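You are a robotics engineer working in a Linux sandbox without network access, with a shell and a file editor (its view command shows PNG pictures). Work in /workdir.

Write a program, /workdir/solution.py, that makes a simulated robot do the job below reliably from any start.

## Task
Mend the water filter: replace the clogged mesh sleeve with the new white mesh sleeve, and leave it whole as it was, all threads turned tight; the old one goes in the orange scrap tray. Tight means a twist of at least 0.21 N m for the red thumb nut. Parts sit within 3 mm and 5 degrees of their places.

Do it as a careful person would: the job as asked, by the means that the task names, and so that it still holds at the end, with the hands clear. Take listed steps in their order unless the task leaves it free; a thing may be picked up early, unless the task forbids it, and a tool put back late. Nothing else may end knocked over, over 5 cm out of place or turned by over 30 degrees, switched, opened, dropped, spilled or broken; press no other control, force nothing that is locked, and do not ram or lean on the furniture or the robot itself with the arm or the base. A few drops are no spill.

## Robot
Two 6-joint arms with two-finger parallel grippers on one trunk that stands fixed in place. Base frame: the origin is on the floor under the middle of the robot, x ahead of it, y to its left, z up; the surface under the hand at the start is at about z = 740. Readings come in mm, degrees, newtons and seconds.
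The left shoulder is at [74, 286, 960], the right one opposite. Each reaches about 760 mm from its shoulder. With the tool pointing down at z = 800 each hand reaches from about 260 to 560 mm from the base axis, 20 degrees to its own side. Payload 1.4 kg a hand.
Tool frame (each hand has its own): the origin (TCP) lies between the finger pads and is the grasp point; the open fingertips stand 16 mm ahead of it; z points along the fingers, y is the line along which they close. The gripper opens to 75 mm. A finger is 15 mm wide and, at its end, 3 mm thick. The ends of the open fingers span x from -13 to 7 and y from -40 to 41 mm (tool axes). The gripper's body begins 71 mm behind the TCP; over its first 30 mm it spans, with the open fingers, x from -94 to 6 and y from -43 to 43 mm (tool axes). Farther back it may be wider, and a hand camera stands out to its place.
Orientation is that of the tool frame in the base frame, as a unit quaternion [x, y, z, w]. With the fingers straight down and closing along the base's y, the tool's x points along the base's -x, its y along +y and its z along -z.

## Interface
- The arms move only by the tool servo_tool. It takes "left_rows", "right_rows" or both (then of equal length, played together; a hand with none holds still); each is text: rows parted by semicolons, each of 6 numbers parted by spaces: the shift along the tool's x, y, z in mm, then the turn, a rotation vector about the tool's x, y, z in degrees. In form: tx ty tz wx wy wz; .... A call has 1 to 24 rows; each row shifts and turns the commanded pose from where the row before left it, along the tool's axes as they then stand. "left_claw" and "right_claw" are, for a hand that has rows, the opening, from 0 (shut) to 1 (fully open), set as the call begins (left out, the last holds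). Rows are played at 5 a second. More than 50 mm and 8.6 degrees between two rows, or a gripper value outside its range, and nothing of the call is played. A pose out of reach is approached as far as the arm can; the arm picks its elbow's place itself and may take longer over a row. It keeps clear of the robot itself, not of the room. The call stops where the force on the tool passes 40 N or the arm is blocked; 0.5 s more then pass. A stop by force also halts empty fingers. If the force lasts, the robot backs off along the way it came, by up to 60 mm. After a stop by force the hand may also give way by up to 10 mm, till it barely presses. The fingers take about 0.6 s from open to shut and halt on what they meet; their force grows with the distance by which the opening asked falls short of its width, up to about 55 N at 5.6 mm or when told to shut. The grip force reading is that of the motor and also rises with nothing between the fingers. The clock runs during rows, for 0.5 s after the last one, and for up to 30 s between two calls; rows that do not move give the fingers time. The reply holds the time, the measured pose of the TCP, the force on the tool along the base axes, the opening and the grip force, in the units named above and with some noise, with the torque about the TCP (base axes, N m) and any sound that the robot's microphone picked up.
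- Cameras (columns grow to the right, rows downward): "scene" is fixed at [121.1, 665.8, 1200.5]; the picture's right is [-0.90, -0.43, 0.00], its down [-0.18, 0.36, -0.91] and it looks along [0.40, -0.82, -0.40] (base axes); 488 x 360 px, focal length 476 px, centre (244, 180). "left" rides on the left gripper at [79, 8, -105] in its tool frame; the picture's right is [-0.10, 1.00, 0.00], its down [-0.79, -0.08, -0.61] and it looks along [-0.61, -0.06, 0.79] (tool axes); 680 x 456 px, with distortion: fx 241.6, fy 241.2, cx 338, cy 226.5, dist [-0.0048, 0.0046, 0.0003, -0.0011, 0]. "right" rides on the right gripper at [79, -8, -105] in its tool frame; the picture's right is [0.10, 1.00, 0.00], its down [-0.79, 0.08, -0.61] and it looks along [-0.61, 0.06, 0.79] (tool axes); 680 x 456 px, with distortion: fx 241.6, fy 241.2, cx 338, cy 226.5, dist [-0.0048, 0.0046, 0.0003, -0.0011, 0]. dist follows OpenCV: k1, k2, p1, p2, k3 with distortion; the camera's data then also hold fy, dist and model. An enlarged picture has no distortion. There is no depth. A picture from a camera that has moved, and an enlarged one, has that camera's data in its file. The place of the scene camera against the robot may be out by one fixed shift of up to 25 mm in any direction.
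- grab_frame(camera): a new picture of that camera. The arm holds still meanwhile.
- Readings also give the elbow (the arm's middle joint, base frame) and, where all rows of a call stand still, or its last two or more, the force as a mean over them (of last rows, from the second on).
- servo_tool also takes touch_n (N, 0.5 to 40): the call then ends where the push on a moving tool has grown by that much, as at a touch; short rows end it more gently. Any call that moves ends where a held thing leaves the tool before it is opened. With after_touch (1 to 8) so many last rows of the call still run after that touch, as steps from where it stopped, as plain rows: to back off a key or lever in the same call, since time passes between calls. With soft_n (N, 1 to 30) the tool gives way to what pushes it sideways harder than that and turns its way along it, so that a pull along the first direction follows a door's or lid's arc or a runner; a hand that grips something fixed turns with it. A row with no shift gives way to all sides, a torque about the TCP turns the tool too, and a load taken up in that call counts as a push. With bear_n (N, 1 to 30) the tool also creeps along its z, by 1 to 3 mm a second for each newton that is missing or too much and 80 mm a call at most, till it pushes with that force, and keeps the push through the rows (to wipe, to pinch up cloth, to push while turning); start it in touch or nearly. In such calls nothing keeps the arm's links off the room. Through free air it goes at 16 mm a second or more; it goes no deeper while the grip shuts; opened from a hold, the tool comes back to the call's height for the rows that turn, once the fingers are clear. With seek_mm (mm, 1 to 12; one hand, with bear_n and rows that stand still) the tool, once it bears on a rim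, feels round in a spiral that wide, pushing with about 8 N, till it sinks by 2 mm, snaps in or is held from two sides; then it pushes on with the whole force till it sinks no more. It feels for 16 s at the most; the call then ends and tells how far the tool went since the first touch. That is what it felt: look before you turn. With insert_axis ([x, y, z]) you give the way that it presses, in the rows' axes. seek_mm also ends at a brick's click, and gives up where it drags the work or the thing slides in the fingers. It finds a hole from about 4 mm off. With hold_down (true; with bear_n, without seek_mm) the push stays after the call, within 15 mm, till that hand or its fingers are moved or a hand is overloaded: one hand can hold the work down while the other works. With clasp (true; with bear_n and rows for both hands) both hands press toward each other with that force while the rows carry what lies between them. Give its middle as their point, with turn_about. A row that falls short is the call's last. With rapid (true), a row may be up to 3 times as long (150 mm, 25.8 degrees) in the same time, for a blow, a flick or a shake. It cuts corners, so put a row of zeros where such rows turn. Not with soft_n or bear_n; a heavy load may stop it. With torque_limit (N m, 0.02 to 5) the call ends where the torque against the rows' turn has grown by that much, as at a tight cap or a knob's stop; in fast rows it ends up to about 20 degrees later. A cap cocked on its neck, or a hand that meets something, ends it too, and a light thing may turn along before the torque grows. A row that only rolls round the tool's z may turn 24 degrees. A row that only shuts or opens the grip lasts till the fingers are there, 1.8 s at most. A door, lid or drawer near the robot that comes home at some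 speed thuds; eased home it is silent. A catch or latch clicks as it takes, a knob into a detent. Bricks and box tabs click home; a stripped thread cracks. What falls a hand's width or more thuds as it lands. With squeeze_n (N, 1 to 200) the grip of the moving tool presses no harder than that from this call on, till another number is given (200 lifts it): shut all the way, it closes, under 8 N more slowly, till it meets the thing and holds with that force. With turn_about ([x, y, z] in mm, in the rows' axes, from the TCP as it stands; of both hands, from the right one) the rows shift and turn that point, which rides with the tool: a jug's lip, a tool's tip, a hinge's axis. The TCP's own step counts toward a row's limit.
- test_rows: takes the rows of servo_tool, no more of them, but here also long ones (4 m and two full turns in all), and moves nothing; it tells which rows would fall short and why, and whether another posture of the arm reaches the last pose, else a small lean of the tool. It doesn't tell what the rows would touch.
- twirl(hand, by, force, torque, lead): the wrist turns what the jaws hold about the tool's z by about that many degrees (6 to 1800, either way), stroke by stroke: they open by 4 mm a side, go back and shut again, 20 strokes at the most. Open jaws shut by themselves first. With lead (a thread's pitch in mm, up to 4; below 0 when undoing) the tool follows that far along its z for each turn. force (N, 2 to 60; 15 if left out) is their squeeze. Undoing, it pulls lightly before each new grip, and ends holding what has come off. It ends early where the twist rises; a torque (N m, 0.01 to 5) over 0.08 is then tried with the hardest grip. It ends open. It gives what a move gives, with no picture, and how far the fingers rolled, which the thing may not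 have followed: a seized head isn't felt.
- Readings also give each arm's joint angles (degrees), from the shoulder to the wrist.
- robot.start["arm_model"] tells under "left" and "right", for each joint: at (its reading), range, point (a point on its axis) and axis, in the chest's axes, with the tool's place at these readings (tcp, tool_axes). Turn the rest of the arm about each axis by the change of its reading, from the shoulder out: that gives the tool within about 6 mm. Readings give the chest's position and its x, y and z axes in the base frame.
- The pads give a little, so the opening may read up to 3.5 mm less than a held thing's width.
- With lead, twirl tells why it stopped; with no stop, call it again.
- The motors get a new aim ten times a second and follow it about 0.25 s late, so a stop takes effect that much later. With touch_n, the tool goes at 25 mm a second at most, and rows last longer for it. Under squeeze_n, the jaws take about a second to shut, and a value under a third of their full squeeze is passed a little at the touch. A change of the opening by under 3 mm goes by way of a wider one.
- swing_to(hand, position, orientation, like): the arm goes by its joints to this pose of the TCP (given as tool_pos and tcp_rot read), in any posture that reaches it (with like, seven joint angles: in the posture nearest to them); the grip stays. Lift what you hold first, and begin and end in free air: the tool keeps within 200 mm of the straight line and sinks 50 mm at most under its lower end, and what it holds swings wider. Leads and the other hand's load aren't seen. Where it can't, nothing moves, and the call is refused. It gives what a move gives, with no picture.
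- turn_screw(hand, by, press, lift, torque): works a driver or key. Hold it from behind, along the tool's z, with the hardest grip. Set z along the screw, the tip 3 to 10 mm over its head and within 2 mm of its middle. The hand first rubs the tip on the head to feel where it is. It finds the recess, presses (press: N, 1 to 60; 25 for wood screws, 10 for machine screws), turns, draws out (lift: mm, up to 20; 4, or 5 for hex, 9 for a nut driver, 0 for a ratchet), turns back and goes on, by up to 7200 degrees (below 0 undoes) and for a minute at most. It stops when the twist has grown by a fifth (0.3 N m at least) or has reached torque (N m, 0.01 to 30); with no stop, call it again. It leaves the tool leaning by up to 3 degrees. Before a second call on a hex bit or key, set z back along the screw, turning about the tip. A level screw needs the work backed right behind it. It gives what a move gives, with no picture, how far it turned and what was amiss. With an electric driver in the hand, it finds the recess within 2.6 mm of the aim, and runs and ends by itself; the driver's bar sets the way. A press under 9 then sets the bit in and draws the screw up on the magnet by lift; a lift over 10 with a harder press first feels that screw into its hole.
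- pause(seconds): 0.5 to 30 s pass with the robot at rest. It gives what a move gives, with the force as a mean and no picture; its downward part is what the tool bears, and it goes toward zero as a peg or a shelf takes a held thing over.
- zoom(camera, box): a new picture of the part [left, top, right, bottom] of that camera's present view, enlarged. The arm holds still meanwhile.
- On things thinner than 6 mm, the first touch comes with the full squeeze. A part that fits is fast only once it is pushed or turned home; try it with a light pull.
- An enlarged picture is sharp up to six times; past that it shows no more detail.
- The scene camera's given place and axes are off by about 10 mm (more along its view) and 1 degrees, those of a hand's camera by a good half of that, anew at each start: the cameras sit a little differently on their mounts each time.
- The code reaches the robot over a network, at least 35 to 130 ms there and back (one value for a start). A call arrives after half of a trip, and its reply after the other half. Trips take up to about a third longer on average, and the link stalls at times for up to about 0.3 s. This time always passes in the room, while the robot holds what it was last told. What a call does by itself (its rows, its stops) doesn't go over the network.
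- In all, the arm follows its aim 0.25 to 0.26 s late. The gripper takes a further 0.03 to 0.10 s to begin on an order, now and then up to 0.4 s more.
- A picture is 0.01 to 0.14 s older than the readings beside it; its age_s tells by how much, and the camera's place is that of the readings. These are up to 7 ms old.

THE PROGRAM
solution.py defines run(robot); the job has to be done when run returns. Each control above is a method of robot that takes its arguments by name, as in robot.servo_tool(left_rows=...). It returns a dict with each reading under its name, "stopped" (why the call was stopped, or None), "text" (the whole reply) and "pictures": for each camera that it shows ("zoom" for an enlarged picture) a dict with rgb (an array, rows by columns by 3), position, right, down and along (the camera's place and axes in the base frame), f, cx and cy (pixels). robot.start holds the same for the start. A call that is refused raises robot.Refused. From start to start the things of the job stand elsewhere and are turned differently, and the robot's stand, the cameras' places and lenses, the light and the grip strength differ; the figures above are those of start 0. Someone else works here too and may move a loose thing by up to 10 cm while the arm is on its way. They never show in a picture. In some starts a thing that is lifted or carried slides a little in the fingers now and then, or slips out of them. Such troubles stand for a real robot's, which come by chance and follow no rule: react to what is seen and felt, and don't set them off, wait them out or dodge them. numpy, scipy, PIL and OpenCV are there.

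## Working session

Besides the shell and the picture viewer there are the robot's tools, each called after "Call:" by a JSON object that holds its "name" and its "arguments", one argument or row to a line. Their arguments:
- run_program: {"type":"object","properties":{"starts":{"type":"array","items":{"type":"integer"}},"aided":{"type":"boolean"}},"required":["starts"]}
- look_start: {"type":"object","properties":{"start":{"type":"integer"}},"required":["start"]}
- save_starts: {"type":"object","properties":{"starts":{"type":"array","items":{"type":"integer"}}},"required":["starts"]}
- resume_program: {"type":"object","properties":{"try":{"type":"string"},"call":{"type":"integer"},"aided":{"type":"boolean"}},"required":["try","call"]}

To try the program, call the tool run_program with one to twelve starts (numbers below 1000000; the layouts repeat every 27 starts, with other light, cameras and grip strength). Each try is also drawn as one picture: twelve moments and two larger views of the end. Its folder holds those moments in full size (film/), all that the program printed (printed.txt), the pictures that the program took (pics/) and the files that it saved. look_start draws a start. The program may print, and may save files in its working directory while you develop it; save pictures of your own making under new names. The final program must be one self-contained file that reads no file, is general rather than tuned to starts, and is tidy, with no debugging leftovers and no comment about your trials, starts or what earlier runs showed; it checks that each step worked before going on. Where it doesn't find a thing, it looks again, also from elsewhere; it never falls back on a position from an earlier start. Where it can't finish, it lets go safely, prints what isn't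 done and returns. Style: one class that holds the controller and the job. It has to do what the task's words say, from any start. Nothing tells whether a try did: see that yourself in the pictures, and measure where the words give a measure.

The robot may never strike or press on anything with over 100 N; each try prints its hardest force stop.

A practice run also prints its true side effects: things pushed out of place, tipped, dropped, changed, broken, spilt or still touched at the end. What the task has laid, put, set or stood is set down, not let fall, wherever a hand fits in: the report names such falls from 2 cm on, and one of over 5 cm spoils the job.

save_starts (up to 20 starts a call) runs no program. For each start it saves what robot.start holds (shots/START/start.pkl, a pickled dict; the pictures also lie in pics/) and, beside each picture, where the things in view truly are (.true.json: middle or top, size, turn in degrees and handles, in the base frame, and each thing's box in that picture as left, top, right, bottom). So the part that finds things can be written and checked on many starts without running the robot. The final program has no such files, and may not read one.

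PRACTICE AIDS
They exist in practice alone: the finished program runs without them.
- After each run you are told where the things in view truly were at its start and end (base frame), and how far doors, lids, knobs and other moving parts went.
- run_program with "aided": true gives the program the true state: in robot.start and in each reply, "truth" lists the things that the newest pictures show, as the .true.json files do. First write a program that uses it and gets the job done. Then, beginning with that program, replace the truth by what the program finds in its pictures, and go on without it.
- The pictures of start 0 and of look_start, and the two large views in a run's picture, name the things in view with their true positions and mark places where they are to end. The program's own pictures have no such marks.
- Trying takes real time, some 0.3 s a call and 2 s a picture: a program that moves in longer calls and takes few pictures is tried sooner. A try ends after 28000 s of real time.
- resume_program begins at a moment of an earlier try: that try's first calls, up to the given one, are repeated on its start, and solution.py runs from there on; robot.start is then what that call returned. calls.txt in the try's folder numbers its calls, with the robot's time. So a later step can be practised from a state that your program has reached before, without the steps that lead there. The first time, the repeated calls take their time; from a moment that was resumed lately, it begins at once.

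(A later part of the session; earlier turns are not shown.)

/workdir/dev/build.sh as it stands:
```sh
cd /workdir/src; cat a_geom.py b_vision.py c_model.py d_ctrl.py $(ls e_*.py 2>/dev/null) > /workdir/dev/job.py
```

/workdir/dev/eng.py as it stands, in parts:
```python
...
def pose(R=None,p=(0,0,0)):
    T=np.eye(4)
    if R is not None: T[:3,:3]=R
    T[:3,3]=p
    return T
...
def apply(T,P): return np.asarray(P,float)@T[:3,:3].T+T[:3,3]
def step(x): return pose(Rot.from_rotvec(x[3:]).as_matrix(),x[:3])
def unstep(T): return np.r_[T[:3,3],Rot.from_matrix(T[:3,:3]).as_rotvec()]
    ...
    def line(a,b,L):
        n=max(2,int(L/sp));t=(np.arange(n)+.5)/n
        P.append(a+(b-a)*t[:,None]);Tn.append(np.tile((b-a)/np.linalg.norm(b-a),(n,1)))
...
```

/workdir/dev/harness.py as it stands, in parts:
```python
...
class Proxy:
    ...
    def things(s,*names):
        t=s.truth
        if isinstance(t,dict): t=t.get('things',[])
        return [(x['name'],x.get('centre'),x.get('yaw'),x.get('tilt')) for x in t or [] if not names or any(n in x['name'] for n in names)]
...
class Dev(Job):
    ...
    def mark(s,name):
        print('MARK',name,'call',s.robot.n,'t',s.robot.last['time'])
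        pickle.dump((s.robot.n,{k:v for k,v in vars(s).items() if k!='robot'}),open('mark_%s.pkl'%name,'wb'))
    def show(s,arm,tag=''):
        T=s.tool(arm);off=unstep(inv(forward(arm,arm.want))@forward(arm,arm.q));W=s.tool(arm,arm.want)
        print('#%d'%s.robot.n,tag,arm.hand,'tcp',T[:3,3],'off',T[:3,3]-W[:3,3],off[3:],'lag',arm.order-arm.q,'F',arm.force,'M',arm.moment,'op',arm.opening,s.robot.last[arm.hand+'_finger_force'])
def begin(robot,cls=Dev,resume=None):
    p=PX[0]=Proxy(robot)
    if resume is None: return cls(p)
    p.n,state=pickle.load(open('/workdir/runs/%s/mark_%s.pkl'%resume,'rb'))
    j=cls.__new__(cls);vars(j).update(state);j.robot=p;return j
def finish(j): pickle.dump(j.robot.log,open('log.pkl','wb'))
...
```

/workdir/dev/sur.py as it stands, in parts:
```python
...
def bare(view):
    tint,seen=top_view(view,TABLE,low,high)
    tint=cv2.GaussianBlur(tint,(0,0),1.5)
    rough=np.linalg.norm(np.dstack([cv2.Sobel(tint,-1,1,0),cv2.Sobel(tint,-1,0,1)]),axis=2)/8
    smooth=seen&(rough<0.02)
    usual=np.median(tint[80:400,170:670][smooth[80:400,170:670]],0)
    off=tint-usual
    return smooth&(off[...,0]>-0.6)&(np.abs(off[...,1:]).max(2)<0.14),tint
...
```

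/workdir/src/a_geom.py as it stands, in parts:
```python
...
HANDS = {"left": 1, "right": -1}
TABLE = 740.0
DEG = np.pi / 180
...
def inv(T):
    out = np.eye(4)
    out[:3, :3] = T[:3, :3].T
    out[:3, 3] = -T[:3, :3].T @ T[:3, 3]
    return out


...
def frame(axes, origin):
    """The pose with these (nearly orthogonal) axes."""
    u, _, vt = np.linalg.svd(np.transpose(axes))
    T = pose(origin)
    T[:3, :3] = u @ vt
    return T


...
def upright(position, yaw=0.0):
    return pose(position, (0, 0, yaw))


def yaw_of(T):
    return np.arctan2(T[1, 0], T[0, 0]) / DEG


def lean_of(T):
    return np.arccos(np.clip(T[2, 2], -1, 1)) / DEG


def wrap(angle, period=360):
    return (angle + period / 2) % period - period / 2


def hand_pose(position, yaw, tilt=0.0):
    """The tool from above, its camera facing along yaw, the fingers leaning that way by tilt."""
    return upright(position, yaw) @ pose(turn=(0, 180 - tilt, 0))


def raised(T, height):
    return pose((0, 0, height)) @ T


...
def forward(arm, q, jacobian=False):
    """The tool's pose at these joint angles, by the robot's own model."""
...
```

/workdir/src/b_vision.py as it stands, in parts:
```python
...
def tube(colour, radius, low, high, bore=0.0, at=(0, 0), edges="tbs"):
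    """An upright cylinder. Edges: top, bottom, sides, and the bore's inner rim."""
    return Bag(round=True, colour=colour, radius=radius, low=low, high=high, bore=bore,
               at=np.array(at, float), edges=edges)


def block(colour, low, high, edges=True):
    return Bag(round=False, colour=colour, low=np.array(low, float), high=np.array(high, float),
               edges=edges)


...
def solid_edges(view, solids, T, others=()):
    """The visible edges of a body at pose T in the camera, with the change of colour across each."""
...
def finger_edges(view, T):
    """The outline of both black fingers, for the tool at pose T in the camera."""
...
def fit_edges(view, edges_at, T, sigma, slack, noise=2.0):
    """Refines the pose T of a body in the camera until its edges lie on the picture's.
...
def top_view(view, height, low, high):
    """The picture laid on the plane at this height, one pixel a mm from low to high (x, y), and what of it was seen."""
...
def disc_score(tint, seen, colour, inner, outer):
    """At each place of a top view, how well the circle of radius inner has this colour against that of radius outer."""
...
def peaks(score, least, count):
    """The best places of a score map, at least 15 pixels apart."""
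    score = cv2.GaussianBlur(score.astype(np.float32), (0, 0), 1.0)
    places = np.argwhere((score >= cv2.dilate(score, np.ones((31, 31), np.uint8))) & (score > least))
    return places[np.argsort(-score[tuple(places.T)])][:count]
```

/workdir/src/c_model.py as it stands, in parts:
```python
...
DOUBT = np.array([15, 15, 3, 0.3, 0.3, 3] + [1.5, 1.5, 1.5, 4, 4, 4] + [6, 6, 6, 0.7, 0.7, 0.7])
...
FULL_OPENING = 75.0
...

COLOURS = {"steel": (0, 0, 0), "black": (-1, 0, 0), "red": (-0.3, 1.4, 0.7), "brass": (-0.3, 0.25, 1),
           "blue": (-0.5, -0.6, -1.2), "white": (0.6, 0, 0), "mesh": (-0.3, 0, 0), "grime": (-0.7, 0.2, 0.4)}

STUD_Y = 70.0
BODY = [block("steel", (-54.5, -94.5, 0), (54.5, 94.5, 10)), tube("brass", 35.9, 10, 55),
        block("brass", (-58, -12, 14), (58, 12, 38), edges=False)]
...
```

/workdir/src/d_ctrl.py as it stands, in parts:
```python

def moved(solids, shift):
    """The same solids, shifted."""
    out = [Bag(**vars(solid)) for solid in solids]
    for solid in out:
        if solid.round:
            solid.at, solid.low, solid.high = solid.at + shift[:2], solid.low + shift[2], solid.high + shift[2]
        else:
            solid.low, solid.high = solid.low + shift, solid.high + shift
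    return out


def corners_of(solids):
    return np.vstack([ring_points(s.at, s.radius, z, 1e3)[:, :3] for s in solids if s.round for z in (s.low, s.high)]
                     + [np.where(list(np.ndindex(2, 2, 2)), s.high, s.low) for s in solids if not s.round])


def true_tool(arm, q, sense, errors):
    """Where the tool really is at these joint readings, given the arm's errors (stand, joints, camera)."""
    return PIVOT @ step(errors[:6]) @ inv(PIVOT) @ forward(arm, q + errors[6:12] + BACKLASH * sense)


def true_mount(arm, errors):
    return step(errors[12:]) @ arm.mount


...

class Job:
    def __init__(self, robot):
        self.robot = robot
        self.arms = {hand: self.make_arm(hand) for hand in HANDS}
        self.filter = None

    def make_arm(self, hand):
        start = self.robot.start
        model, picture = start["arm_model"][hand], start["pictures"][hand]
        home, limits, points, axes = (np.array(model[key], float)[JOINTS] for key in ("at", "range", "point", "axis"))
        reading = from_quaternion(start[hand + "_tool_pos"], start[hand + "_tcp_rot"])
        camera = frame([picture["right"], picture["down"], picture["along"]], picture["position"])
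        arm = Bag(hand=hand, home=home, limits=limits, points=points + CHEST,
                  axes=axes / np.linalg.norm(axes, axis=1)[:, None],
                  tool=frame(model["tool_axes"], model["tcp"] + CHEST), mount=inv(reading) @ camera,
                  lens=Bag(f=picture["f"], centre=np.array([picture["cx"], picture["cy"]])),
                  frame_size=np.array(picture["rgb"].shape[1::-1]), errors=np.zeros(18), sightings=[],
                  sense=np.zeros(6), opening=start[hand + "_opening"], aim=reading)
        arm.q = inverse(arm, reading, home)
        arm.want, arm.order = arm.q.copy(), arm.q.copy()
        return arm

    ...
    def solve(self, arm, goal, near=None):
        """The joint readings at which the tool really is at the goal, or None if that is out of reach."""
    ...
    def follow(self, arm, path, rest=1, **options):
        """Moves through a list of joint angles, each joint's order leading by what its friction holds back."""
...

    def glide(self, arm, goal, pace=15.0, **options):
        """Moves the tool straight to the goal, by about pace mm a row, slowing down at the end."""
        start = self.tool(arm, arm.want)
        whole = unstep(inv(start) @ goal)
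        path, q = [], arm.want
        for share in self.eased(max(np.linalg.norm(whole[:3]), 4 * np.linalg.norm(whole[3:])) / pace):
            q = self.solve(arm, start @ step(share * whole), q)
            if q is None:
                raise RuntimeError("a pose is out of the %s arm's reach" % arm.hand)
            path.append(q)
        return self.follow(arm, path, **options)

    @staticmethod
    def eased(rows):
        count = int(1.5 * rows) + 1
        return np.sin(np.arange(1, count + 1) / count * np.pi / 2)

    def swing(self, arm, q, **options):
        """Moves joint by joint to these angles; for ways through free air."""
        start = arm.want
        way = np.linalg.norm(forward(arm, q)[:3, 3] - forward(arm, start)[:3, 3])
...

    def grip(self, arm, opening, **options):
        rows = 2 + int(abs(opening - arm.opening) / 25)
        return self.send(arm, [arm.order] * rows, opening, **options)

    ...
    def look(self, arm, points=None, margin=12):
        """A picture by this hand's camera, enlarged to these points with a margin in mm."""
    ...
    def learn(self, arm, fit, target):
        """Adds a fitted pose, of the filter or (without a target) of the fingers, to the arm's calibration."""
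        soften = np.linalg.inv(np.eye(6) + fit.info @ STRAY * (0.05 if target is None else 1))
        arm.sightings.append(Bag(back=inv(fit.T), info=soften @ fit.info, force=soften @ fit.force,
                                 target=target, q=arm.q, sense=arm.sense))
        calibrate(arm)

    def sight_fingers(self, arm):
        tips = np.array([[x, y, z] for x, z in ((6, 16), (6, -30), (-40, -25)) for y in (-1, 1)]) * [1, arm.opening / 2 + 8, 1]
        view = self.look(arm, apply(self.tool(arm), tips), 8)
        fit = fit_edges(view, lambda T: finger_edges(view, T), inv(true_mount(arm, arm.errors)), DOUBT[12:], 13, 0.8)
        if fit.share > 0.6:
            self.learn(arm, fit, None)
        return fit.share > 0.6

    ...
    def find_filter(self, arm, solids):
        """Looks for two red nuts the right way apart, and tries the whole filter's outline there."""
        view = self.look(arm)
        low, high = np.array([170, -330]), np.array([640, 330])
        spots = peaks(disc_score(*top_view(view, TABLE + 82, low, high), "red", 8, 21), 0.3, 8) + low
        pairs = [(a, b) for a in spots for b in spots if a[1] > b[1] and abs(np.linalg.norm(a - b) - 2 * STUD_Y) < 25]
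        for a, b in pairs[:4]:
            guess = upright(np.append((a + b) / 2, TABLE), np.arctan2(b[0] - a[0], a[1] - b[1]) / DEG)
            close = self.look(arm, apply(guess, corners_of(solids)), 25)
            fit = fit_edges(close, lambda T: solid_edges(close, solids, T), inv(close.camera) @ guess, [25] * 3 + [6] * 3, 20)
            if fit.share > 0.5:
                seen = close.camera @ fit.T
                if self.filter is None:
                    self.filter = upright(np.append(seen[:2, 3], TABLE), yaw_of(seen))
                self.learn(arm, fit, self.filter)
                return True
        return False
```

View /workdir/dev/m.png

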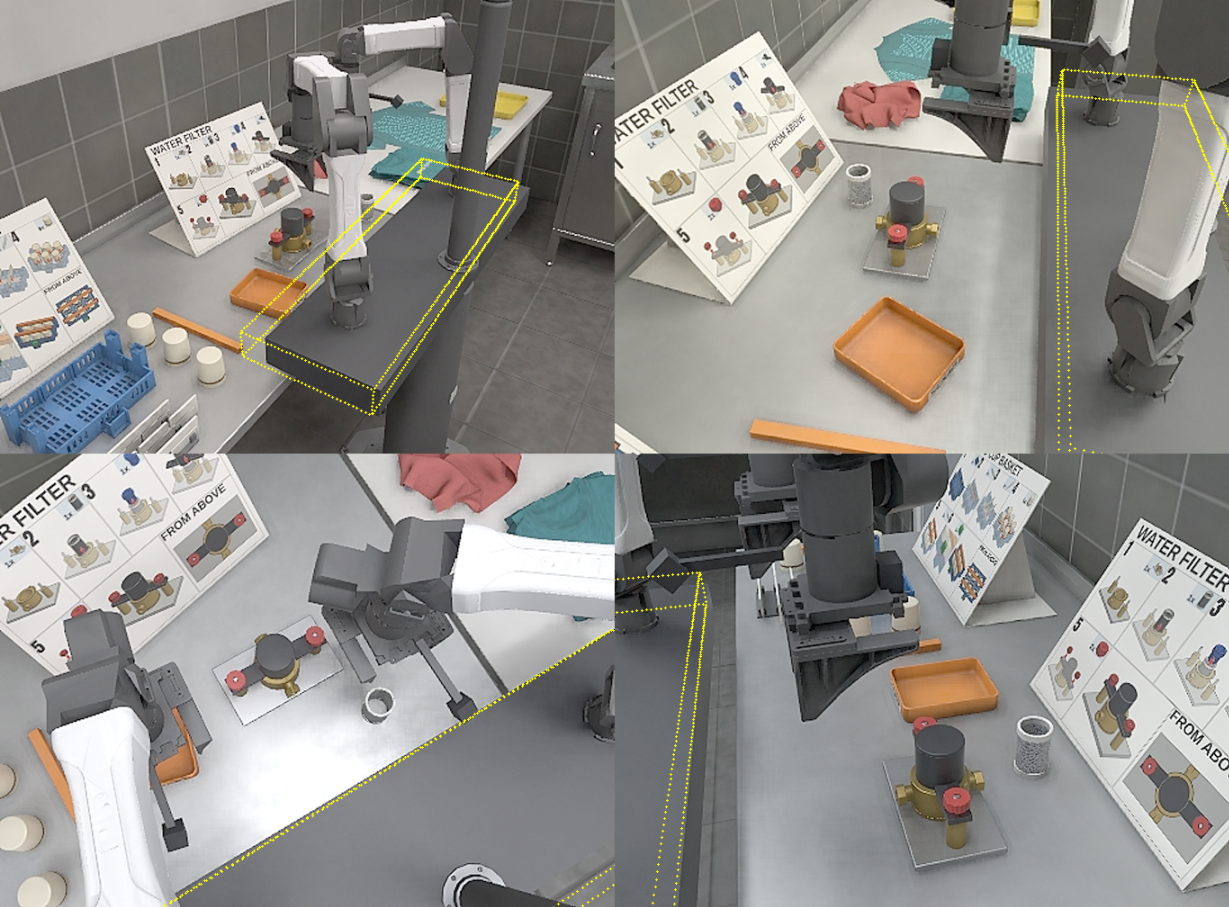

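```bash
cd /workdir/src
python3 - <<'E'
p='d_ctrl.py';s=open(p).read()
# helpers
s=s.replace('''def true_tool(''','''def distance_to(bodies, points):
    """How near any of the points comes to any of the bodies (solids, pose); below 0 if inside."""
    nearest = np.inf
    for solids, T in bodies:
        local = apply(inv(T), points)
        for s in solids:
            if s.round:
                gaps = np.column_stack([np.linalg.norm(local[:, :2] - s.at, axis=1) - s.radius,
                                        np.maximum(s.low - local[:, 2], local[:, 2] - s.high)])
            else:
                gaps = np.maximum(s.low - local, local - s.high)
            nearest = min(nearest, (np.linalg.norm(np.maximum(gaps, 0), axis=1) + np.minimum(gaps.max(1), 0)).min())
    return nearest


def hand_points(opening):
    """Points on the outside of the fingers, the gripper and its camera, in the tool's frame."""
    points = [[x, side * (opening / 2 + y), z] for z, back, thick in FINGER_SLICES for side in (1, -1)
              for x in np.linspace(back, 7, 4) for y in (0, thick)]
    points += [[x, y, z] for x in (-94, -60, -25, 8) for y in (-50, -17, 17, 50) for z in (-66, -105)]
    points += [[x, y, z] for x in (35, 66, 110) for y in (-24, 0, 24) for z in (-95, -140)]
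    return np.array(points, float)


def bare_table(view):
    """Which cells of the work area show smooth, bare steel."""
    tint, seen = top_view(view, TABLE, *AREA)
    tint = cv2.GaussianBlur(tint, (0, 0), 1.5)
    rough = np.linalg.norm(np.dstack([cv2.Sobel(tint, -1, 1, 0), cv2.Sobel(tint, -1, 0, 1)]), axis=2) / 8
    smooth = seen & (rough < 0.02)
    middle = np.s_[60:380, 170:-170]
    if smooth[middle].sum() < 2000:
        return np.zeros_like(smooth)
    off = tint - np.median(tint[middle][smooth[middle]], 0)
    return smooth & (off[..., 0] > -0.6) & (np.abs(off[..., 1:]).max(2) < 0.14)


def true_tool(''')
s=s.replace('''class Job:
    def __init__(self, robot):
        self.robot = robot
        self.arms = {hand: self.make_arm(hand) for hand in HANDS}
        self.filter = None
''','''class Job:
    def __init__(self, robot):
        self.robot = robot
        self.arms = {hand: self.make_arm(hand) for hand in HANDS}
        self.filter = None
        self.bare = np.zeros(AREA[1] - AREA[0], bool)
        self.things = {name: Bag(name=name, **kind, T=None, arm=None, grasp=None, seat=seat)
                       for name, (kind, seat) in PARTS.items()}
''')
s=s.replace("sense=np.zeros(6), opening","sense=np.zeros(6), parked=False, opening")
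a=s.index('    def glide(');b=s.index('    def grip(')
s=s[:a]+'''    def line(self, arm, q, goal, pace):
        """Joint angles from q straight to the goal, about pace mm apart and closer at the end."""
        start, path = self.tool(arm, q), []
        whole = unstep(inv(start) @ goal)
        for share in eased(max(np.linalg.norm(whole[:3]), 4 * np.linalg.norm(whole[3:])) / pace):
            q = self.solve(arm, start @ step(share * whole), q)
            if q is None:
                raise RuntimeError("a pose is out of the %s arm's reach" % arm.hand)
            path.append(q)
        return path

    def glide(self, arm, goal, pace=15.0, **options):
        return self.follow(arm, self.line(arm, arm.want, goal, pace), **options)

    def lift(self, arm, height, pace=15.0, **options):
        return self.glide(arm, raised(self.tool(arm, arm.want), height), pace, **options)

    def swing(self, arm, q, **options):
        """Moves joint by joint to these angles; for ways through free air."""
        start = arm.want
        way = np.linalg.norm(forward(arm, q)[:3, 3] - forward(arm, start)[:3, 3])
        shares = eased(max(way / 40, np.abs(q - start).max() / 8))
        return self.follow(arm, [start + share * (q - start) for share in shares], **options)

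    def aim(self, arm, goal, points=((0, 0, 0),), tolerance=1.0, rise=10.0):
        """Comes down onto the goal, and again with a corrected aim until these points of the tool are on it.

        The joints stick and jump in small moves, but a longer move repeats well.
        """
        shift = np.zeros(6)
        for _ in range(4):
            target = pose(goal[:3, 3]) @ step(shift) @ pose(-goal[:3, 3]) @ goal
            path = self.line(arm, arm.want, raised(target, rise), 15)
            self.follow(arm, path + self.line(arm, path[-1], target, 4))
            miss = apply(goal, points) - apply(self.tool(arm), points)
            if np.linalg.norm(miss[:, :2], axis=1).max() < tolerance and abs(miss[:, 2].mean()) < 2.5:
                return
            shift[:3] += 0.8 * miss.mean(0)
            shift[5] += 0.8 * wrap(yaw_of(goal) - yaw_of(self.tool(arm))) * (len(points) > 1)

'''+s[b:]
s=s.replace('''def moved(''','''def eased(rows):
    """Shares of a way, for about so many rows at full pace, with a gentle end."""
    count = int(1.5 * rows) + 1
    return np.sin(np.arange(1, count + 1) / count * np.pi / 2)


def moved(''')
a=s.index('    def sight_fingers(')
s=s[:a]
open(p,'w').write(s)
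p='c_model.py';s=open(p).read()
s=s.replace('''
COLOURS =''','''FINGER_SLICES = [(15, -8, 3), (0, -18, 6), (-13, -30, 8), (-30, -45, 14), (-48, -68, 28)]
SLAB = [block("black", (-110, -430, 810), (168, 430, 895))]
AREA = np.array([[150, -420], [660, 420]])

COLOURS =''')
s=s[:s.index('STUDS =')]+'''BODY += [tube("white", 3.2, 56, 82, at=(0, y), edges="") for y in (-STUD_Y, STUD_Y)]

# grip: the height at which a part is held, depth: how far ahead of the TCP that point lies,
# mark: the colour and height of a disc or ring on it, a radius on that and radii off it.
COVER = dict(solids=[tube("black", 29.4, 1.4, 53.7), block("black", (-13.9, -84.9, 1), (13.9, 84.9, 9.2))],
             width=58.8, grip=38, depth=2, mark=("black", 53, 22, [36]), round=False)
NUT = dict(solids=[tube("red", 14.65, 7.3, 18, bore=3.9, edges="tbsi"), tube("red", 7, 0, 7.3, edges=""),
                   tube("black", 3.9, 0, 17, edges="")],
           width=29.3, grip=13, depth=9, mark=("red", 18, 8, [21]), round=True)
NEW_SLEEVE = dict(solids=[tube("white", 23, 66, 72, bore=19, edges="tsi"), tube("mesh", 22.5, 6, 66, bore=19.5, edges=""),
                          tube("white", 23, 0, 6, bore=19, edges="bs")],
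                  width=46, grip=58, depth=2, mark=("white", 72, 21, [15, 26]), round=True)
PARTS = {"left nut": (NUT, (0, STUD_Y, 64)), "right nut": (NUT, (0, -STUD_Y, 64)), "cover": (COVER, (0, 0, 55)),
         "new sleeve": (NEW_SLEEVE, None)}
PITCH = 1.25
'''
open(p,'w').write(s)
E
cat > e_job.py <<'E'
    def sight_fingers(self, arm):
        """Measures how the camera sits on the hand from the outline of the fingers."""
        tips = np.array([[x, y, z] for x, z in ((6, 16), (6, -30), (-40, -25)) for y in (-1, 1)], float)
        view = self.look(arm, apply(self.tool(arm), tips * [1, arm.opening / 2 + 8, 1]), 14)
        fits = [fit_edges(view, lambda T: finger_edges(view, T), pose((0, 0, nearer)) @ inv(true_mount(arm, arm.errors)),
                          DOUBT[12:], 15, 0.8) for nearer in (0, -9, 9)]
        fit = max(fits, key=lambda f: f.share)
        if fit.share > 0.7:
            self.learn(arm, fit, None)
        return fit.share > 0.7

    def place_of(self, thing):
        if thing.arm:
            return self.tool(thing.arm) @ thing.grasp
        return thing.T if thing.seat is None else self.filter @ pose(thing.seat)

    def bodies(self, without=()):
        """The filter's body and all parts whose places are known, as (solids, pose)."""
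        return [(BODY, self.filter)] + [(t.solids, self.place_of(t)) for t in self.things.values()
                                        if t.name not in without and self.place_of(t) is not None]

    def fit_body(self, view, solids, T, sigma, slack, others=()):
        """Fits a body that is near the pose T to a picture; the result's place is its pose in the room."""
        back = inv(view.camera)
        others = [(body, back @ place) for body, place in others]
        fit = fit_edges(view, lambda guess: solid_edges(view, solids, guess, others), back @ T, sigma, slack)
        fit.place = view.camera @ fit.T
        return fit

    def assembly(self):
        """The solids of the filter with all that sits on it."""
        return BODY + [s for t in self.things.values() if t.seat is not None for s in moved(t.solids, np.array(t.seat))]

    def sight_filter(self, arm, slack=6, view=None):
        solids = self.assembly()
        view = view or self.look(arm, apply(self.filter, corners_of(solids)), slack)
        others = [(t.solids, self.place_of(t)) for t in self.things.values() if t.arm]
        fit = self.fit_body(view, solids, self.filter, [slack] * 3 + [slack / 4] * 3, slack, others)
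        if fit.share > 0.6:
            self.learn(arm, fit, self.filter)
        return fit

    def find_filter(self, arm):
        """Looks for two red nuts the right way apart, and tries the whole filter's outline there."""
        solids = self.assembly()
        spots = peaks(disc_score(*top_view(self.look(arm), TABLE + 82, *AREA), "red", 8, 21), 0.3, 8) + AREA[0]
        pairs = [(a, b) for a in spots for b in spots if a[1] > b[1] and abs(np.linalg.norm(a - b) - 2 * STUD_Y) < 25]
        for a, b in pairs[:4]:
            guess = upright(np.append((a + b) / 2, TABLE), np.arctan2(b[0] - a[0], a[1] - b[1]) / DEG)
            view = self.look(arm, apply(guess, corners_of(solids)), 25)
            fit = self.fit_body(view, solids, guess, [25] * 3 + [6] * 3, 20)
            if fit.share > 0.6 and lean_of(fit.place) < 12:
                if self.filter is None:
                    self.filter = upright(np.append(fit.place[:2, 3], TABLE), yaw_of(fit.place))
                self.learn(arm, fit, self.filter)
                return True
        return False

    def locate(self, arm, thing, guess, slack=8):
        """Measures a part that stands near the guess; tells whether it is there."""
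        view = self.look(arm, apply(guess, corners_of(thing.solids)), slack + 6)
        sigma = [slack, slack, 2, 0.7, 0.7, 0.01 if thing.round else slack]
        fit = self.fit_body(view, thing.solids, guess, sigma, slack, self.bodies([thing.name]))
        if fit.share > 0.6:
            thing.T = upright(fit.place[:3, 3], yaw_of(fit.place))
        return fit.share > 0.6

    def spot(self, arm, thing, view):
        """Searches a wide picture for a part standing on the table, and checks the likely places closely."""
        colour, height, on, offs = thing.mark
        tint, seen = top_view(view, TABLE + height, *AREA)
        score = np.mean([disc_score(tint, seen, colour, on, off) for off in offs], 0)
        for place in peaks(score, 0.3, 4) + AREA[0]:
            if distance_to(self.bodies([thing.name]), np.array([[*place, TABLE + 5]])) < 5:
                continue
            for yaw in [0] if thing.round else range(0, 180, 20):
                if self.locate(arm, thing, upright((*place, TABLE), yaw), 12):
                    return True
        return False

    def measure_grasp(self, thing):
        """Measures how a part sits in the fingers; tells whether it is still there."""
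        arm = thing.arm
        view = self.look(arm, apply(self.place_of(thing), corners_of(thing.solids)), 12)
        fit = self.fit_body(view, thing.solids, self.place_of(thing), [3, 3, 4, 2, 2, 0.01 if thing.round else 3], 5)
        if fit.share > 0.55:
            thing.grasp = true_mount(arm, arm.errors) @ fit.T
        return fit.share > 0.55

    # ------------------------------------------------------------ planning

    def clearance(self, tool, opening, without=(), load=None):
        points = hand_points(opening) if load is None else np.vstack([hand_points(opening), load])
        return distance_to(self.bodies(without) + [(SLAB, np.eye(4))], apply(tool, points))

    def grasp_pose(self, thing, T, yaw, tilt):
        return hand_pose(T[:3, 3] + [0, 0, thing.grip], yaw, tilt) @ pose((0, 0, -thing.depth))

    def merit(self, arm, thing, tool, top):
        """How well the arm can work at this pose and rise from it to the height top; below 0 if it can't."""
        low = self.solve(arm, tool)
        if self.room(arm, low) < 2:
            return -1.0
        room = min(self.room(arm, low), self.room(arm, self.solve(arm, raised(tool, max(top - tool[2, 3], 20)), low)))
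        clear = min(self.clearance(raised(tool, z), thing.width + 16, [thing.name]) for z in (0, 25, 50))
        if room < 2 or clear < 3:
            return -1.0
        return min(room, 15) / 15 + min(clear, 20) / 20 - abs(low[5]) / 400

    def best_yaw(self, arm, thing, T, tilt, yaws=None):
        towards = T[:2, 3] - arm.points[0, :2]
        if yaws is None:
            yaws = np.arctan2(towards[1], towards[0]) / DEG + np.arange(-105, 106, 15)
        top = max(T[2, 3] + 60, TABLE + 110) + thing.grip
        return max((self.merit(arm, thing, self.grasp_pose(thing, T, yaw, tilt), top), yaw) for yaw in yaws)

    def free_places(self, thing, near):
        """Bare places on the table for a part, the nearest to this point first."""
        depth = cv2.distanceTransform(np.pad(self.bare, 1).astype(np.uint8), cv2.DIST_L2, 5)[1:-1, 1:-1]
        corners, bodies, places = corners_of(thing.solids)[:, :2], self.bodies([thing.name]), []
        for cell in np.argwhere(depth[::15, ::15] > thing.width / 2 + 10) * 15:
            for yaw in [0] if thing.round else (0, 45, 90, -45):
                T = upright((*(cell + AREA[0]), TABLE), yaw_of(self.filter) + yaw)
                foot = apply(T, np.column_stack([corners, np.full(len(corners), 3)]))
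                cells = np.clip(foot[:, :2] - AREA[0], 0, np.array(depth.shape) - 1).astype(int)
                gap = min(depth[tuple(cells.T)].min() + 15, distance_to(bodies, foot))
                if gap > 25:
                    places.append((np.linalg.norm(T[:2, 3] - near) + abs(yaw) - 4 * min(gap, 55), len(places), T))
        return [T for _, _, T in sorted(places)]

    # ------------------------------------------------------------ carrying

    def held(self, arm):
        return next((t for t in self.things.values() if t.arm is arm), None)

    def travel(self, arm, goal, **options):
        """Goes to the goal from above, no higher than the things on the way call for."""
        self.make_room(arm)
        thing = self.held(arm)
        load = apply(thing.grasp, corners_of(thing.solids)) if thing else None
        start, opening = self.tool(arm, arm.want), max(arm.opening, options.get("opening", 0))
        for height in np.arange(min(start[2, 3], goal[2, 3]), TABLE + 300, 15):
            ends = [self.solve(arm, raised(start, max(height - start[2, 3], 0)), arm.want),
                    self.solve(arm, raised(goal, max(height - goal[2, 3], 0)))]
            if min(self.room(arm, q) for q in ends) < -4:
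                break
            tools = [self.tool(arm, ends[0] + share * (ends[1] - ends[0])) for share in np.linspace(0, 1, 24)]
            lowest = min(apply(T, [[0, 0, 17]] if load is None else load)[:, 2].min() for T in tools)
            if lowest > TABLE + 18 and all(self.clearance(T, opening, [thing and thing.name], load) > 14 for T in tools):
                if height > start[2, 3] + 1:
                    self.glide(arm, tools[0], 25, rest=0)
                self.swing(arm, ends[1], **options)
                if height > goal[2, 3] + 1:
                    self.glide(arm, goal, 25)
                return
        raise RuntimeError("there is no clear way for the %s arm" % arm.hand)

    def make_room(self, arm):
        """Parks the other arm out of this one's way."""
        arm.parked = False
        for other in self.arms.values():
            if other is not arm and not other.parked:
                self.park(other)

    def park(self, arm):
        tool = self.tool(arm, arm.want)
        for height in (200, 170, 140):
            if tool[2, 3] < TABLE + height and self.room(arm, self.solve(arm, raised(tool, TABLE + height - tool[2, 3]), arm.want)) > -4:
                self.lift(arm, TABLE + height - tool[2, 3], 25, rest=0)
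                break
        self.swing(arm, self.solve(arm, hand_pose((270, HANDS[arm.hand] * 400, TABLE + 250), 0, 15)), rest=0)
        arm.parked = True

    def shut_on(self, arm, thing):
        """Shuts the fingers on a part; tells whether they hold something of its width."""
        self.grip(arm, 0)
        return -4.5 < arm.opening - thing.width < 2.5

    def take(self, arm, thing):
        thing.grasp, thing.arm, thing.seat = inv(self.tool(arm)) @ self.place_of(thing), arm, None

    def lower(self, arm, way, beyond=9.0):
        """Lowers the hand by this way and somewhat beyond; tells how far above the way's end it was stopped."""
        end = self.tool(arm)[2, 3] - way
        self.lift(arm, -way - beyond, 4)
        return self.tool(arm)[2, 3] - end

    def let_go(self, thing):
        arm = thing.arm
        self.glide(arm, raised(self.tool(arm), -2))
        place = self.place_of(thing)
        thing.T, thing.arm = upright(place[:3, 3], yaw_of(place)), None
        self.grip(arm, min(thing.width + 16, FULL_OPENING))
        self.lift(arm, 45)

    def set_down(self, thing, T):
        """Stands a held part at this place; the tool keeps its lean."""
        arm = thing.arm
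        self.travel(arm, raised(T, 25) @ inv(thing.grasp))
        self.measure_grasp(thing)
        self.glide(arm, raised(T, 8) @ inv(thing.grasp), 10)
        way = self.place_of(thing)[2, 3] - T[2, 3]
        for _ in range(3):
            if self.lower(arm, way) > -5:
                break
            way = 0
        self.let_go(thing)

    def put_aside(self, thing):
        arm, now = thing.arm, self.place_of(thing)
        tool = self.tool(arm)
        tilt, turn = 180 - lean_of(tool), yaw_of(tool) + 180 - yaw_of(now)
        for T in self.free_places(thing, now[:2, 3] - [110, 0])[:60]:
            yaws = None if thing.round else yaw_of(T) + turn + np.array([0, 180])
            merit, yaw = self.best_yaw(arm, thing, T, tilt, yaws)
            if merit > 1.3:
                return self.set_down(thing, upright(T[:3, 3], yaw - turn))
        raise RuntimeError("there is no free place for the " + thing.name)

    # ------------------------------------------------------------ the nuts

    def stroke_range(self, arm, nut, stud):
        """The widest run of yaws over which the arm can turn a nut on this stud."""
        towards = stud[:2, 3] - arm.points[0, :2]
        yaws = np.arctan2(towards[1], towards[0]) / DEG + np.arange(-120, 121, 5)
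        best, run, q = [], [], None
        for yaw in yaws:
            tool = self.grasp_pose(nut, stud, yaw, NUT_TILT)
            q = self.solve(arm, tool, q)
            high = None if q is None else self.solve(arm, raised(tool, 25), q)
            run = run + [yaw] if min(self.room(arm, q), self.room(arm, high)) > 3 else []
            best = max(best, run, key=len)
        return (best[0], best[-1]) if best else (0, 0)

    def stroke(self, arm, nut, T, yaws, climb, opening):
        """Sets the fingers, then turns the hand about the nut's axis between two yaws, rising by climb."""
        count = int(abs(yaws[1] - yaws[0]) / 20) + 2
        even = np.arange(1, count + 1) / count
        path = [arm.want]
        for share in (even + np.sin(even * np.pi / 2) ** 2) / 2:
            tool = self.grasp_pose(nut, raised(T, share * climb), yaws[0] + share * (yaws[1] - yaws[0]), NUT_TILT)
            path.append(self.solve(arm, tool, path[-1]))
        return self.follow(arm, path, rest=0, opening=opening, rapid=True)

    def nut_plan(self, nut, stud):
        spans = [(self.stroke_range(arm, nut, stud), arm) for arm in self.arms.values()]
        return max(spans, key=lambda s: min(s[0][1] - s[0][0], 200) - np.linalg.norm(stud[:2, 3] - s[1].points[0, :2]) / 10)

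    def unscrew(self, nut):
        stud = self.place_of(nut)
        (low, high), arm = self.nut_plan(nut, stud)
        loose, climb = nut.width + 8, PITCH * (high - low) / 360
        self.travel(arm, raised(self.grasp_pose(nut, stud, low, NUT_TILT), 55), opening=loose)
        self.sight_filter(arm)
        self.aim(arm, self.grasp_pose(nut, raised(stud, 18), low, NUT_TILT), tolerance=1.5)
        self.glide(arm, self.grasp_pose(nut, stud, low, NUT_TILT), 6)
        for rise in np.arange(0, 14, climb):
            T = raised(stud, rise)
            self.stroke(arm, nut, T, (low, high), climb, 0)
            T = raised(T, climb)
            if rise + climb > 5.5:
                before = self.tool(arm)[2, 3]
                self.lift(arm, 11, rest=0)
                if self.tool(arm)[2, 3] > before + 5:
                    nut.seat, nut.T = None, raised(T, self.tool(arm)[2, 3] - before)
                    self.take(arm, nut)
                    self.lift(arm, 22, 8)
                    return
                self.glide(arm, self.grasp_pose(nut, T, high, NUT_TILT), rest=0)
            self.stroke(arm, nut, T, (high, low), 0, loose)
        raise RuntimeError("the %s does not come off" % nut.name)

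    # ------------------------------------------------------------ the job

    def get_bearings(self, arm):
        """Calibrates the arm on its fingers and on the filter, and looks over the table."""
        side = HANDS[arm.hand]
        self.make_room(arm)
        found = fingers = 0
        for x, y, yaw in ((330, 130, -20), (300, 40, 0), (360, 180, -60), (380, 60, 30)):
            self.swing(arm, self.solve(arm, hand_pose((x, side * y, TABLE + 230), side * yaw, 0)), opening=30)
            for opening in (30, FULL_OPENING) if fingers < 2 else ():
                if abs(arm.opening - opening) > 3:
                    self.grip(arm, opening)
                fingers += self.sight_fingers(arm)
            found = found or (fingers and self.find_filter(arm))
            if found and fingers >= 2:
                break
        else:
            raise RuntimeError("the filter was not found")
        for x, y, z, yaw in ((0, 50, 175, 50), (10, 50, 160, -80), (-40, 70, 150, -20)):
            for tilt in (12, 22, 32):
                q = self.solve(arm, hand_pose(apply(self.filter, (x, side * y, z)), side * yaw, tilt))
                if self.room(arm, q) > 2:
                    self.swing(arm, q)
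                    self.sight_filter(arm, 15)
                    break
        for x, y, yaw in ((380, 60, 0), (270, 130, 0)):
            self.swing(arm, self.solve(arm, hand_pose((x, side * y, TABLE + 260), side * yaw, 0)))
            view = self.look(arm)
            self.bare |= bare_table(view)
            if self.things["new sleeve"].T is None:
                self.spot(arm, self.things["new sleeve"], view)
E
echo 'NUT_TILT = 15.0' >> c_model.py
bash /workdir/dev/build.sh
cd /workdir; cat > solution.py <<'E'
import sys,traceback; sys.path.insert(0,'/workdir/dev')
from harness import *
def run(robot):
    j=begin(robot)
    try: go(j)
    except Exception: traceback.print_exc(file=sys.stdout)
    finally: finish(j)
def go(j):
    for a in j.arms.values(): j.get_bearings(a);print(a.hand,a.errors,len(a.sightings))
    print(j.filter[:3,3],yaw_of(j.filter),j.things['new sleeve'].T)
    cv2.imwrite('bare.png',j.bare.astype('uint8')*255);j.mark('cal')
    for n in('right nut','left nut'):
        t=j.things[n];j.unscrew(t);print(n,t.arm.hand,j.measure_grasp(t));j.put_aside(t);print(t.T[:3,3]);j.mark(n[0])
    t=j.things['cover'];T=j.place_of(t)
    (m,yaw),tilt,a=max(((j.best_yaw(a,t,T,tilt,yaw_of(T)+np.arange(-30,31,15)),tilt,a) for a in j.arms.values() for tilt in(10,20)),key=lambda x:x[0][0]-x[1]/100)
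    print(m,yaw,tilt,a.hand)
    g=j.grasp_pose(t,T,yaw,tilt);j.travel(a,raised(g,65),opening=75);j.sight_filter(a);j.aim(a,raised(g,38),tolerance=2);j.glide(a,g,8);j.show(a)
    print(j.shut_on(a,t));j.show(a);j.take(a,t);j.mark('cov')
    for k in range(4): j.lift(a,18,5);j.show(a);j.look(a,apply(j.filter,corners_of(j.assembly())))
    print(j.measure_grasp(t));j.put_aside(t);j.mark('open')
    F=j.filter;side=HANDS[a.hand];j.lift(a,110)
    for x,y,z,yaw,tilt in((-20,0,170,0,10),(10,0,165,-60,15),(10,30,165,50,15),(-70,0,150,0,25),(40,0,150,-20,15)):
        q=j.solve(a,hand_pose(apply(F,(x,side*y,z)),side*yaw,tilt))
        if j.room(a,q)>0: j.swing(a,q);j.look(a,apply(F,corners_of(BODY+[tube('red',25,0,110)])),5)
    j.mark('seen')
E
```

```text
(no output)
```

Call:
{"name": "run_program", "arguments": {
  "starts": [14,16,5,1]
}}

```text
start 14: the program ran to its end; ended at 55 s after 36 calls; force stops 0; side effects: none; picture: runs/012_start14/film.png
truly, at the start (base frame, mm): white mesh sleeve middle [304.0, -227.0, 776.0], turned -123.0 degrees; filter cover middle [390.0, 10.0, 822.0], turned -90.0 degrees; red thumb nut middle [390.0, 80.0, 813.0], turned -90.0 degrees; red thumb nut middle [390.0, -60.0, 813.0], turned -90.0 degrees; scrap tray top [317.0, 213.0, 744.0], turned -84.0 degrees; filter body middle [390.0, 10.0, 781.0], turned -90.0 degrees; orange scrap tray middle [317.0, 213.0, 755.0], turned -84.0 degrees; filter leaflet middle [644.0, -39.0, 873.0], turned -96.0 degrees; hold-down bar middle [380.0, 395.0, 748.0], turned 2.0 degrees
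truly, at the end (base frame, mm): 
left [ -9.46  -1.34   3.99   0.46   0.06  -1.4    0.9    0.52   0.02  -1.03   1.42   2.21  -3.34  -3.91 -12.24   0.02  -0.32   1.08] 6
Traceback (most recent call last):
  File "solution.py", line 5, in run
    try: go(j)
         ~~^^^
  File "solution.py", line 9, in go
    for a in j.arms.values(): j.get_bearings(a);print(a.hand,a.errors,len(a.sightings))
                              ~~~~~~~~~~~~~~^^^
  File "/workdir/dev/job.py", line 958, in get_bearings
    self.swing(arm, self.solve(arm, hand_pose((x, side * y, TABLE + 260), side * yaw, 0)))
    ~~~~~~~~~~^^^^^^^^^^^^^^^^^^^^^^^^^^^^^^^^^^^^^^^^^^^^^^^^^^^^^^^^^^^^^^^^^^^^^^^^^^^^
  File "/workdir/dev/job.py", line 605, in swing
    way = np.linalg.norm(forward(arm, q)[:3, 3] - forward(arm, start)[:3, 3])
                         ~~~~~~~^^^^^^^^
  File "/workdir/dev/job.py", line 88, in forward
    for point, axis, angle in zip(arm.points, arm.axes, q - arm.home):
                                                        ~~^~~~~~~~~~
TypeError: unsupported operand type(s) for -: 'NoneType' and 'float'

start 16: the program ran to its end; ended at 323 s after 141 calls; force stops 4, the hardest at 46 N; side effects: filter body was pushed out of place; picture: runs/012_start16/film.png
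truly, at the start (base frame, mm): white mesh sleeve middle [504.0, -83.0, 776.0], turned -56.0 degrees; filter cover middle [390.0, 10.0, 822.0], turned -90.0 degrees; red thumb nut middle [390.0, 80.0, 813.0], turned -90.0 degrees; red thumb nut middle [390.0, -60.0, 813.0], turned -90.0 degrees; scrap tray top [347.0, 255.0, 744.0], turned -115.0 degrees; folded teal t-shirt middle [311.0, -562.0, 771.0], turned -89.0 degrees; folded teal t-shirt middle [314.0, -558.0, 750.0], turned -91.0 degrees; filter body middle [390.0, 10.0, 781.0], turned -90.0 degrees; orange scrap tray middle [347.0, 255.0, 755.0], turned -115.0 degrees; red tea towel middle [580.0, -469.0, 758.0]; hold-down bar middle [380.0, 395.0, 748.0], turned 2.0 degrees
truly, at the end (base frame, mm): 
left [-20.9   10.51   4.26   0.37   0.13  -2.08   1.03   0.81  -0.72  -2.25   0.94   3.03  -2.8    2.97  -1.06   0.06   0.51  -0.22] 6
right [-15.07  -2.84   7.45  -1.05  -0.12  -3.23  -0.48   0.81   0.91  -2.01  -1.51  -3.06   3.97   2.68  -3.18  -0.36   0.19   0.23] 6
[377.24  12.45 740.  ] -2.868175983887412 [[  1.    -0.     0.   487.04]
 [  0.     1.     0.   -86.93]
 [  0.     0.     1.   737.79]
 [  0.     0.     0.     1.  ]]
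MARK cal call 44 t 59.4
right nut right False
  #99 STOPPED stopped in row 2 (right hand): the force on the tool passed its limit at 43 N (the readings are from after the stop); the commanded pose is now the measured one
  #102 STOPPED stopped in row 6 (right hand): the force on the tool passed its limit at 44 N (the readings are from after the stop); the commanded pose is now the measured one
[ 376.79  -10.55 1024.  ]
MARK r call 105 t 218.8
left nut left False
  #135 STOPPED stopped in row 6 (left hand): the force on the tool passed its limit at 46 N (the readings are from after the stop); the commanded pose is now the measured one
  #138 STOPPED stopped in row 6 (left hand): the force on the tool passed its limit at 43 N (the readings are from after the stop); the commanded pose is now the measured one
[282.93 101.85 821.32]
MARK l call 141 t 323.4
1.9825693204433945 -32.86817598388741 10 left
Traceback (most recent call last):
  File "solution.py", line 5, in run
    try: go(j)
         ~~^^^
  File "solution.py", line 17, in go
    g=j.grasp_pose(t,T,yaw,tilt);j.travel(a,raised(g,65),opening=75);j.sight_filter(a);j.aim(a,raised(g,38),tolerance=2);j.glide(a,g,8);j.show(a)
                                 ~~~~~~~~^^^^^^^^^^^^^^^^^^^^^^^^^^^
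  File "/workdir/dev/job.py", line 815, in travel
    raise RuntimeError("there is no clear way for the %s arm" % arm.hand)
RuntimeError: there is no clear way for the left arm

start 5: the program ran to its end; ended at 321 s after 158 calls; force stops 2, the hardest at 42 N; side effects: filter body was pushed out of place; picture: runs/012_start5/film.png
truly, at the start (base frame, mm): 
truly, at the end (base frame, mm): 
left [  4.75 -15.9    3.61   0.52   0.29   0.35   0.59   1.15  -1.02   1.9    2.33   0.41  -0.92  -4.39  -0.3    0.1   -0.25  -0.52] 5
right [ -1.41 -14.12   5.98   0.09   0.39  -0.25  -0.76   0.12   0.85  -0.78  -0.74  -1.83   3.94   1.42  -5.85   0.42   0.07   0.16] 6
[ 439.99 -108.01  740.  ] -0.1866907659748051 [[  1.     0.     0.   579.61]
 [ -0.     1.     0.   -68.74]
 [  0.     0.     1.   738.62]
 [  0.     0.     0.     1.  ]]
MARK cal call 53 t 69.6
  #61 STOPPED stopped in row 8 (right hand): the held thing left the tool; the commanded pose is now the measured one
right nut right False
  #85 STOPPED stopped in row 1 (right hand): the force on the tool passed its limit at 40 N (the readings are from after the stop); the commanded pose is now the measured one
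[ 358.54 -186.71  740.1 ]
MARK r call 86 t 159.7
left nut right False
[324.05 -68.22 745.17]
MARK l call 121 t 254.8
1.9991960429308142 29.813309234025194 10 right
#128  right tcp [ 444.01 -113.52  834.99] off [ 5.3  -7.16  0.01] [-7.28  3.39  1.98] lag [ 3.67 -2.97  6.86 -6.7   7.34  1.63] F [-1.2  2.5  2.2] M [-0.04  0.09 -0.01] op 74.8 1.5
False
#129  right tcp [ 442.12 -110.14  834.71] off [ 2.43 -1.96 -0.26] [-8.08  3.29  2.14] lag [ 3.24 -2.85  6.49 -6.33  8.1   1.06] F [-1.5  4.3  5.1] M [-0.43 -0.21 -0.02] op 61.6 52.1
MARK cov call 129 t 270.2
#130  right tcp [ 442.17 -113.08  840.09] off [  2.61  -5.13 -12.88] [-7.4   4.19  1.73] lag [ 3.38 -6.28  4.83 -3.94  7.4   1.68] F [-6.5  3.8 -8.9] M [-0.47 -0.46 -0.03] op 60.0 45.8
#132  right tcp [ 443.15 -115.38  845.06] off [  3.8   -7.81 -25.92] [-6.82  5.06  1.34] lag [ 3.54 -7.92  4.57 -2.93  6.8   2.31] F [ -6.1   2.1 -13.9] M [-0.24 -0.26  0.05] op 59.0 51.1
#134  right tcp [ 448.92 -125.76  848.96] off [ 10.22 -19.39 -40.02] [-4.97  6.25  1.56] lag [ 4.58 -9.94  4.84 -2.35  5.    3.13] F [ -4.7  -0.4 -18.4] M [-0.08 -0.21 -0.01] op 58.3 46.9
#136  right tcp [ 455.03 -131.76  855.97] off [ 16.33 -25.4  -51.01] [-4.13  6.82  1.87] lag [  5.34 -11.57   5.17  -1.59   4.22   3.58] F [ -3.6  -1.6 -21.4] M [ 0.01 -0.17 -0.02] op 58.3 47.4
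False
  #143 STOPPED stopped in row 8 (right hand): the force on the tool passed its limit at 42 N (the readings are from after the stop); the commanded pose is now the measured one
MARK open call 146 t 298.9
MARK seen call 158 t 321.0

start 1: the program ran to its end; ended at 316 s after 160 calls; force stops 2, the hardest at 40 N; side effects: none; picture: runs/012_start1/film.png
truly, at the start (base frame, mm): 
truly, at the end (base frame, mm): white mesh sleeve middle [433.0, -106.0, 776.0], turned 38.0 degrees; filter cover middle [418.0, 74.0, 822.0], turned -106.0 degrees; red thumb nut middle [439.0, 141.0, 814.0], turned 134.0 degrees; red thumb nut middle [399.0, 7.0, 813.0], turned -126.0 degrees; scrap tray top [404.0, 297.0, 744.0], turned -123.0 degrees; filter body middle [419.0, 74.0, 781.0], turned -106.0 degrees; filter leaflet middle [672.0, 99.0, 873.0], turned -89.0 degrees; folded teal t-shirt middle [360.0, -512.0, 771.0], turned -89.0 degrees; folded teal t-shirt middle [363.0, -508.0, 750.0], turned -91.0 degrees; orange scrap tray middle [404.0, 297.0, 755.0], turned -123.0 degrees; hold-down bar middle [430.0, 445.0, 748.0], turned 2.0 degrees; red tea towel middle [630.0, -419.0, 758.0]
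left [ 15.16 -11.75   4.18   0.31   0.19  -1.33   0.18   0.4    0.9    1.56   0.26   1.69   0.06  -0.89   3.94   0.01  -0.84   0.39] 7
right [ -1.93 -11.57   7.82  -0.3    0.45  -1.41  -0.94   0.79   0.51  -0.84  -0.5   -1.28  -0.14  -3.09  -0.93  -0.23   0.07  -0.32] 6
[444.92  44.79 740.  ] -1.8941429156061294 [[   1.      0.      0.    431.88]
 [  -0.      1.      0.   -124.05]
 [   0.      0.      1.    739.64]
 [   0.      0.      0.      1.  ]]
MARK cal call 57 t 70.3
right nut right False
  #87 STOPPED stopped in row 11 (right hand): the force on the tool passed its limit at 40 N (the readings are from after the stop); the commanded pose is now the measured one
[485.5  -24.12 858.92]
MARK r call 90 t 168.3
left nut left False
[309.8  120.09 738.06]
MARK l call 124 t 261.6
1.997623403217459 -31.89414291560613 20 left
#130  left tcp [442.13  46.66 831.93] off [-2.18  1.57 -2.95] [ 0.28  0.89 -0.61] lag [ 0.46  0.53  0.48 -1.02  0.57 -0.57] F [0.4 0.4 0.6] M [ 0.06  0.03 -0.01] op 75.1 0.0
False
#131  left tcp [443.87  48.54 831.29] off [-0.44  3.44 -3.59] [-0.65  0.66 -0.64] lag [ 0.44  0.55  0.24 -0.6  -0.37 -0.63] F [-0.5  1.4  1.9] M [0.05 0.04 0.2 ] op 51.4 50.7
MARK cov call 131 t 274.1
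#132  left tcp [441.08  48.9  835.45] off [ -3.25   3.75 -17.43] [-0.35  1.55 -1.03] lag [ 0.38 -2.73 -2.07  2.32 -0.07 -1.06] F [ -1.    0.7 -12.2] M [-0.13 -0.18  0.16] op 50.7 45.6
  #134 STOPPED stopped in row 4 (left hand): the held thing left the tool; the commanded pose is now the measured one
#134  left tcp [451.82  42.73 864.77] off [ 7.54 -2.33 -6.1 ] [-0.53 -1.17 -0.46] lag [ 0.35 -2.01 -0.92  3.16 -0.33 -0.49] F [-0.9  0.1  1.2] M [ 0.01  0.03 -0.01] op 0.2 37.3
#136  left tcp [447.35  45.49 869.5 ] off [  3.07   0.43 -19.38] [-0.53  0.41 -0.3 ] lag [ 0.27 -3.04 -2.17  3.86 -0.32 -0.41] F [ 0.  -0.1 -0.7] M [-0.04 -0.04  0.02] op 0.2 37.3
#138  left tcp [447.81  45.34 886.85] off [  3.62   0.41 -20.03] [-0.5   0.52 -0.31] lag [ 0.3  -3.05 -2.27  3.86 -0.28 -0.38] F [ 0.7 -0.6 -0.5] M [-0.05 -0.03  0.  ] op 0.2 36.8
False
  #141 STOPPED stopped in row 5 (left hand): the force on the tool passed its limit at 40 N (the readings are from after the stop); the commanded pose is now the measured one
MARK open call 148 t 301.9
MARK seen call 160 t 316.2
```

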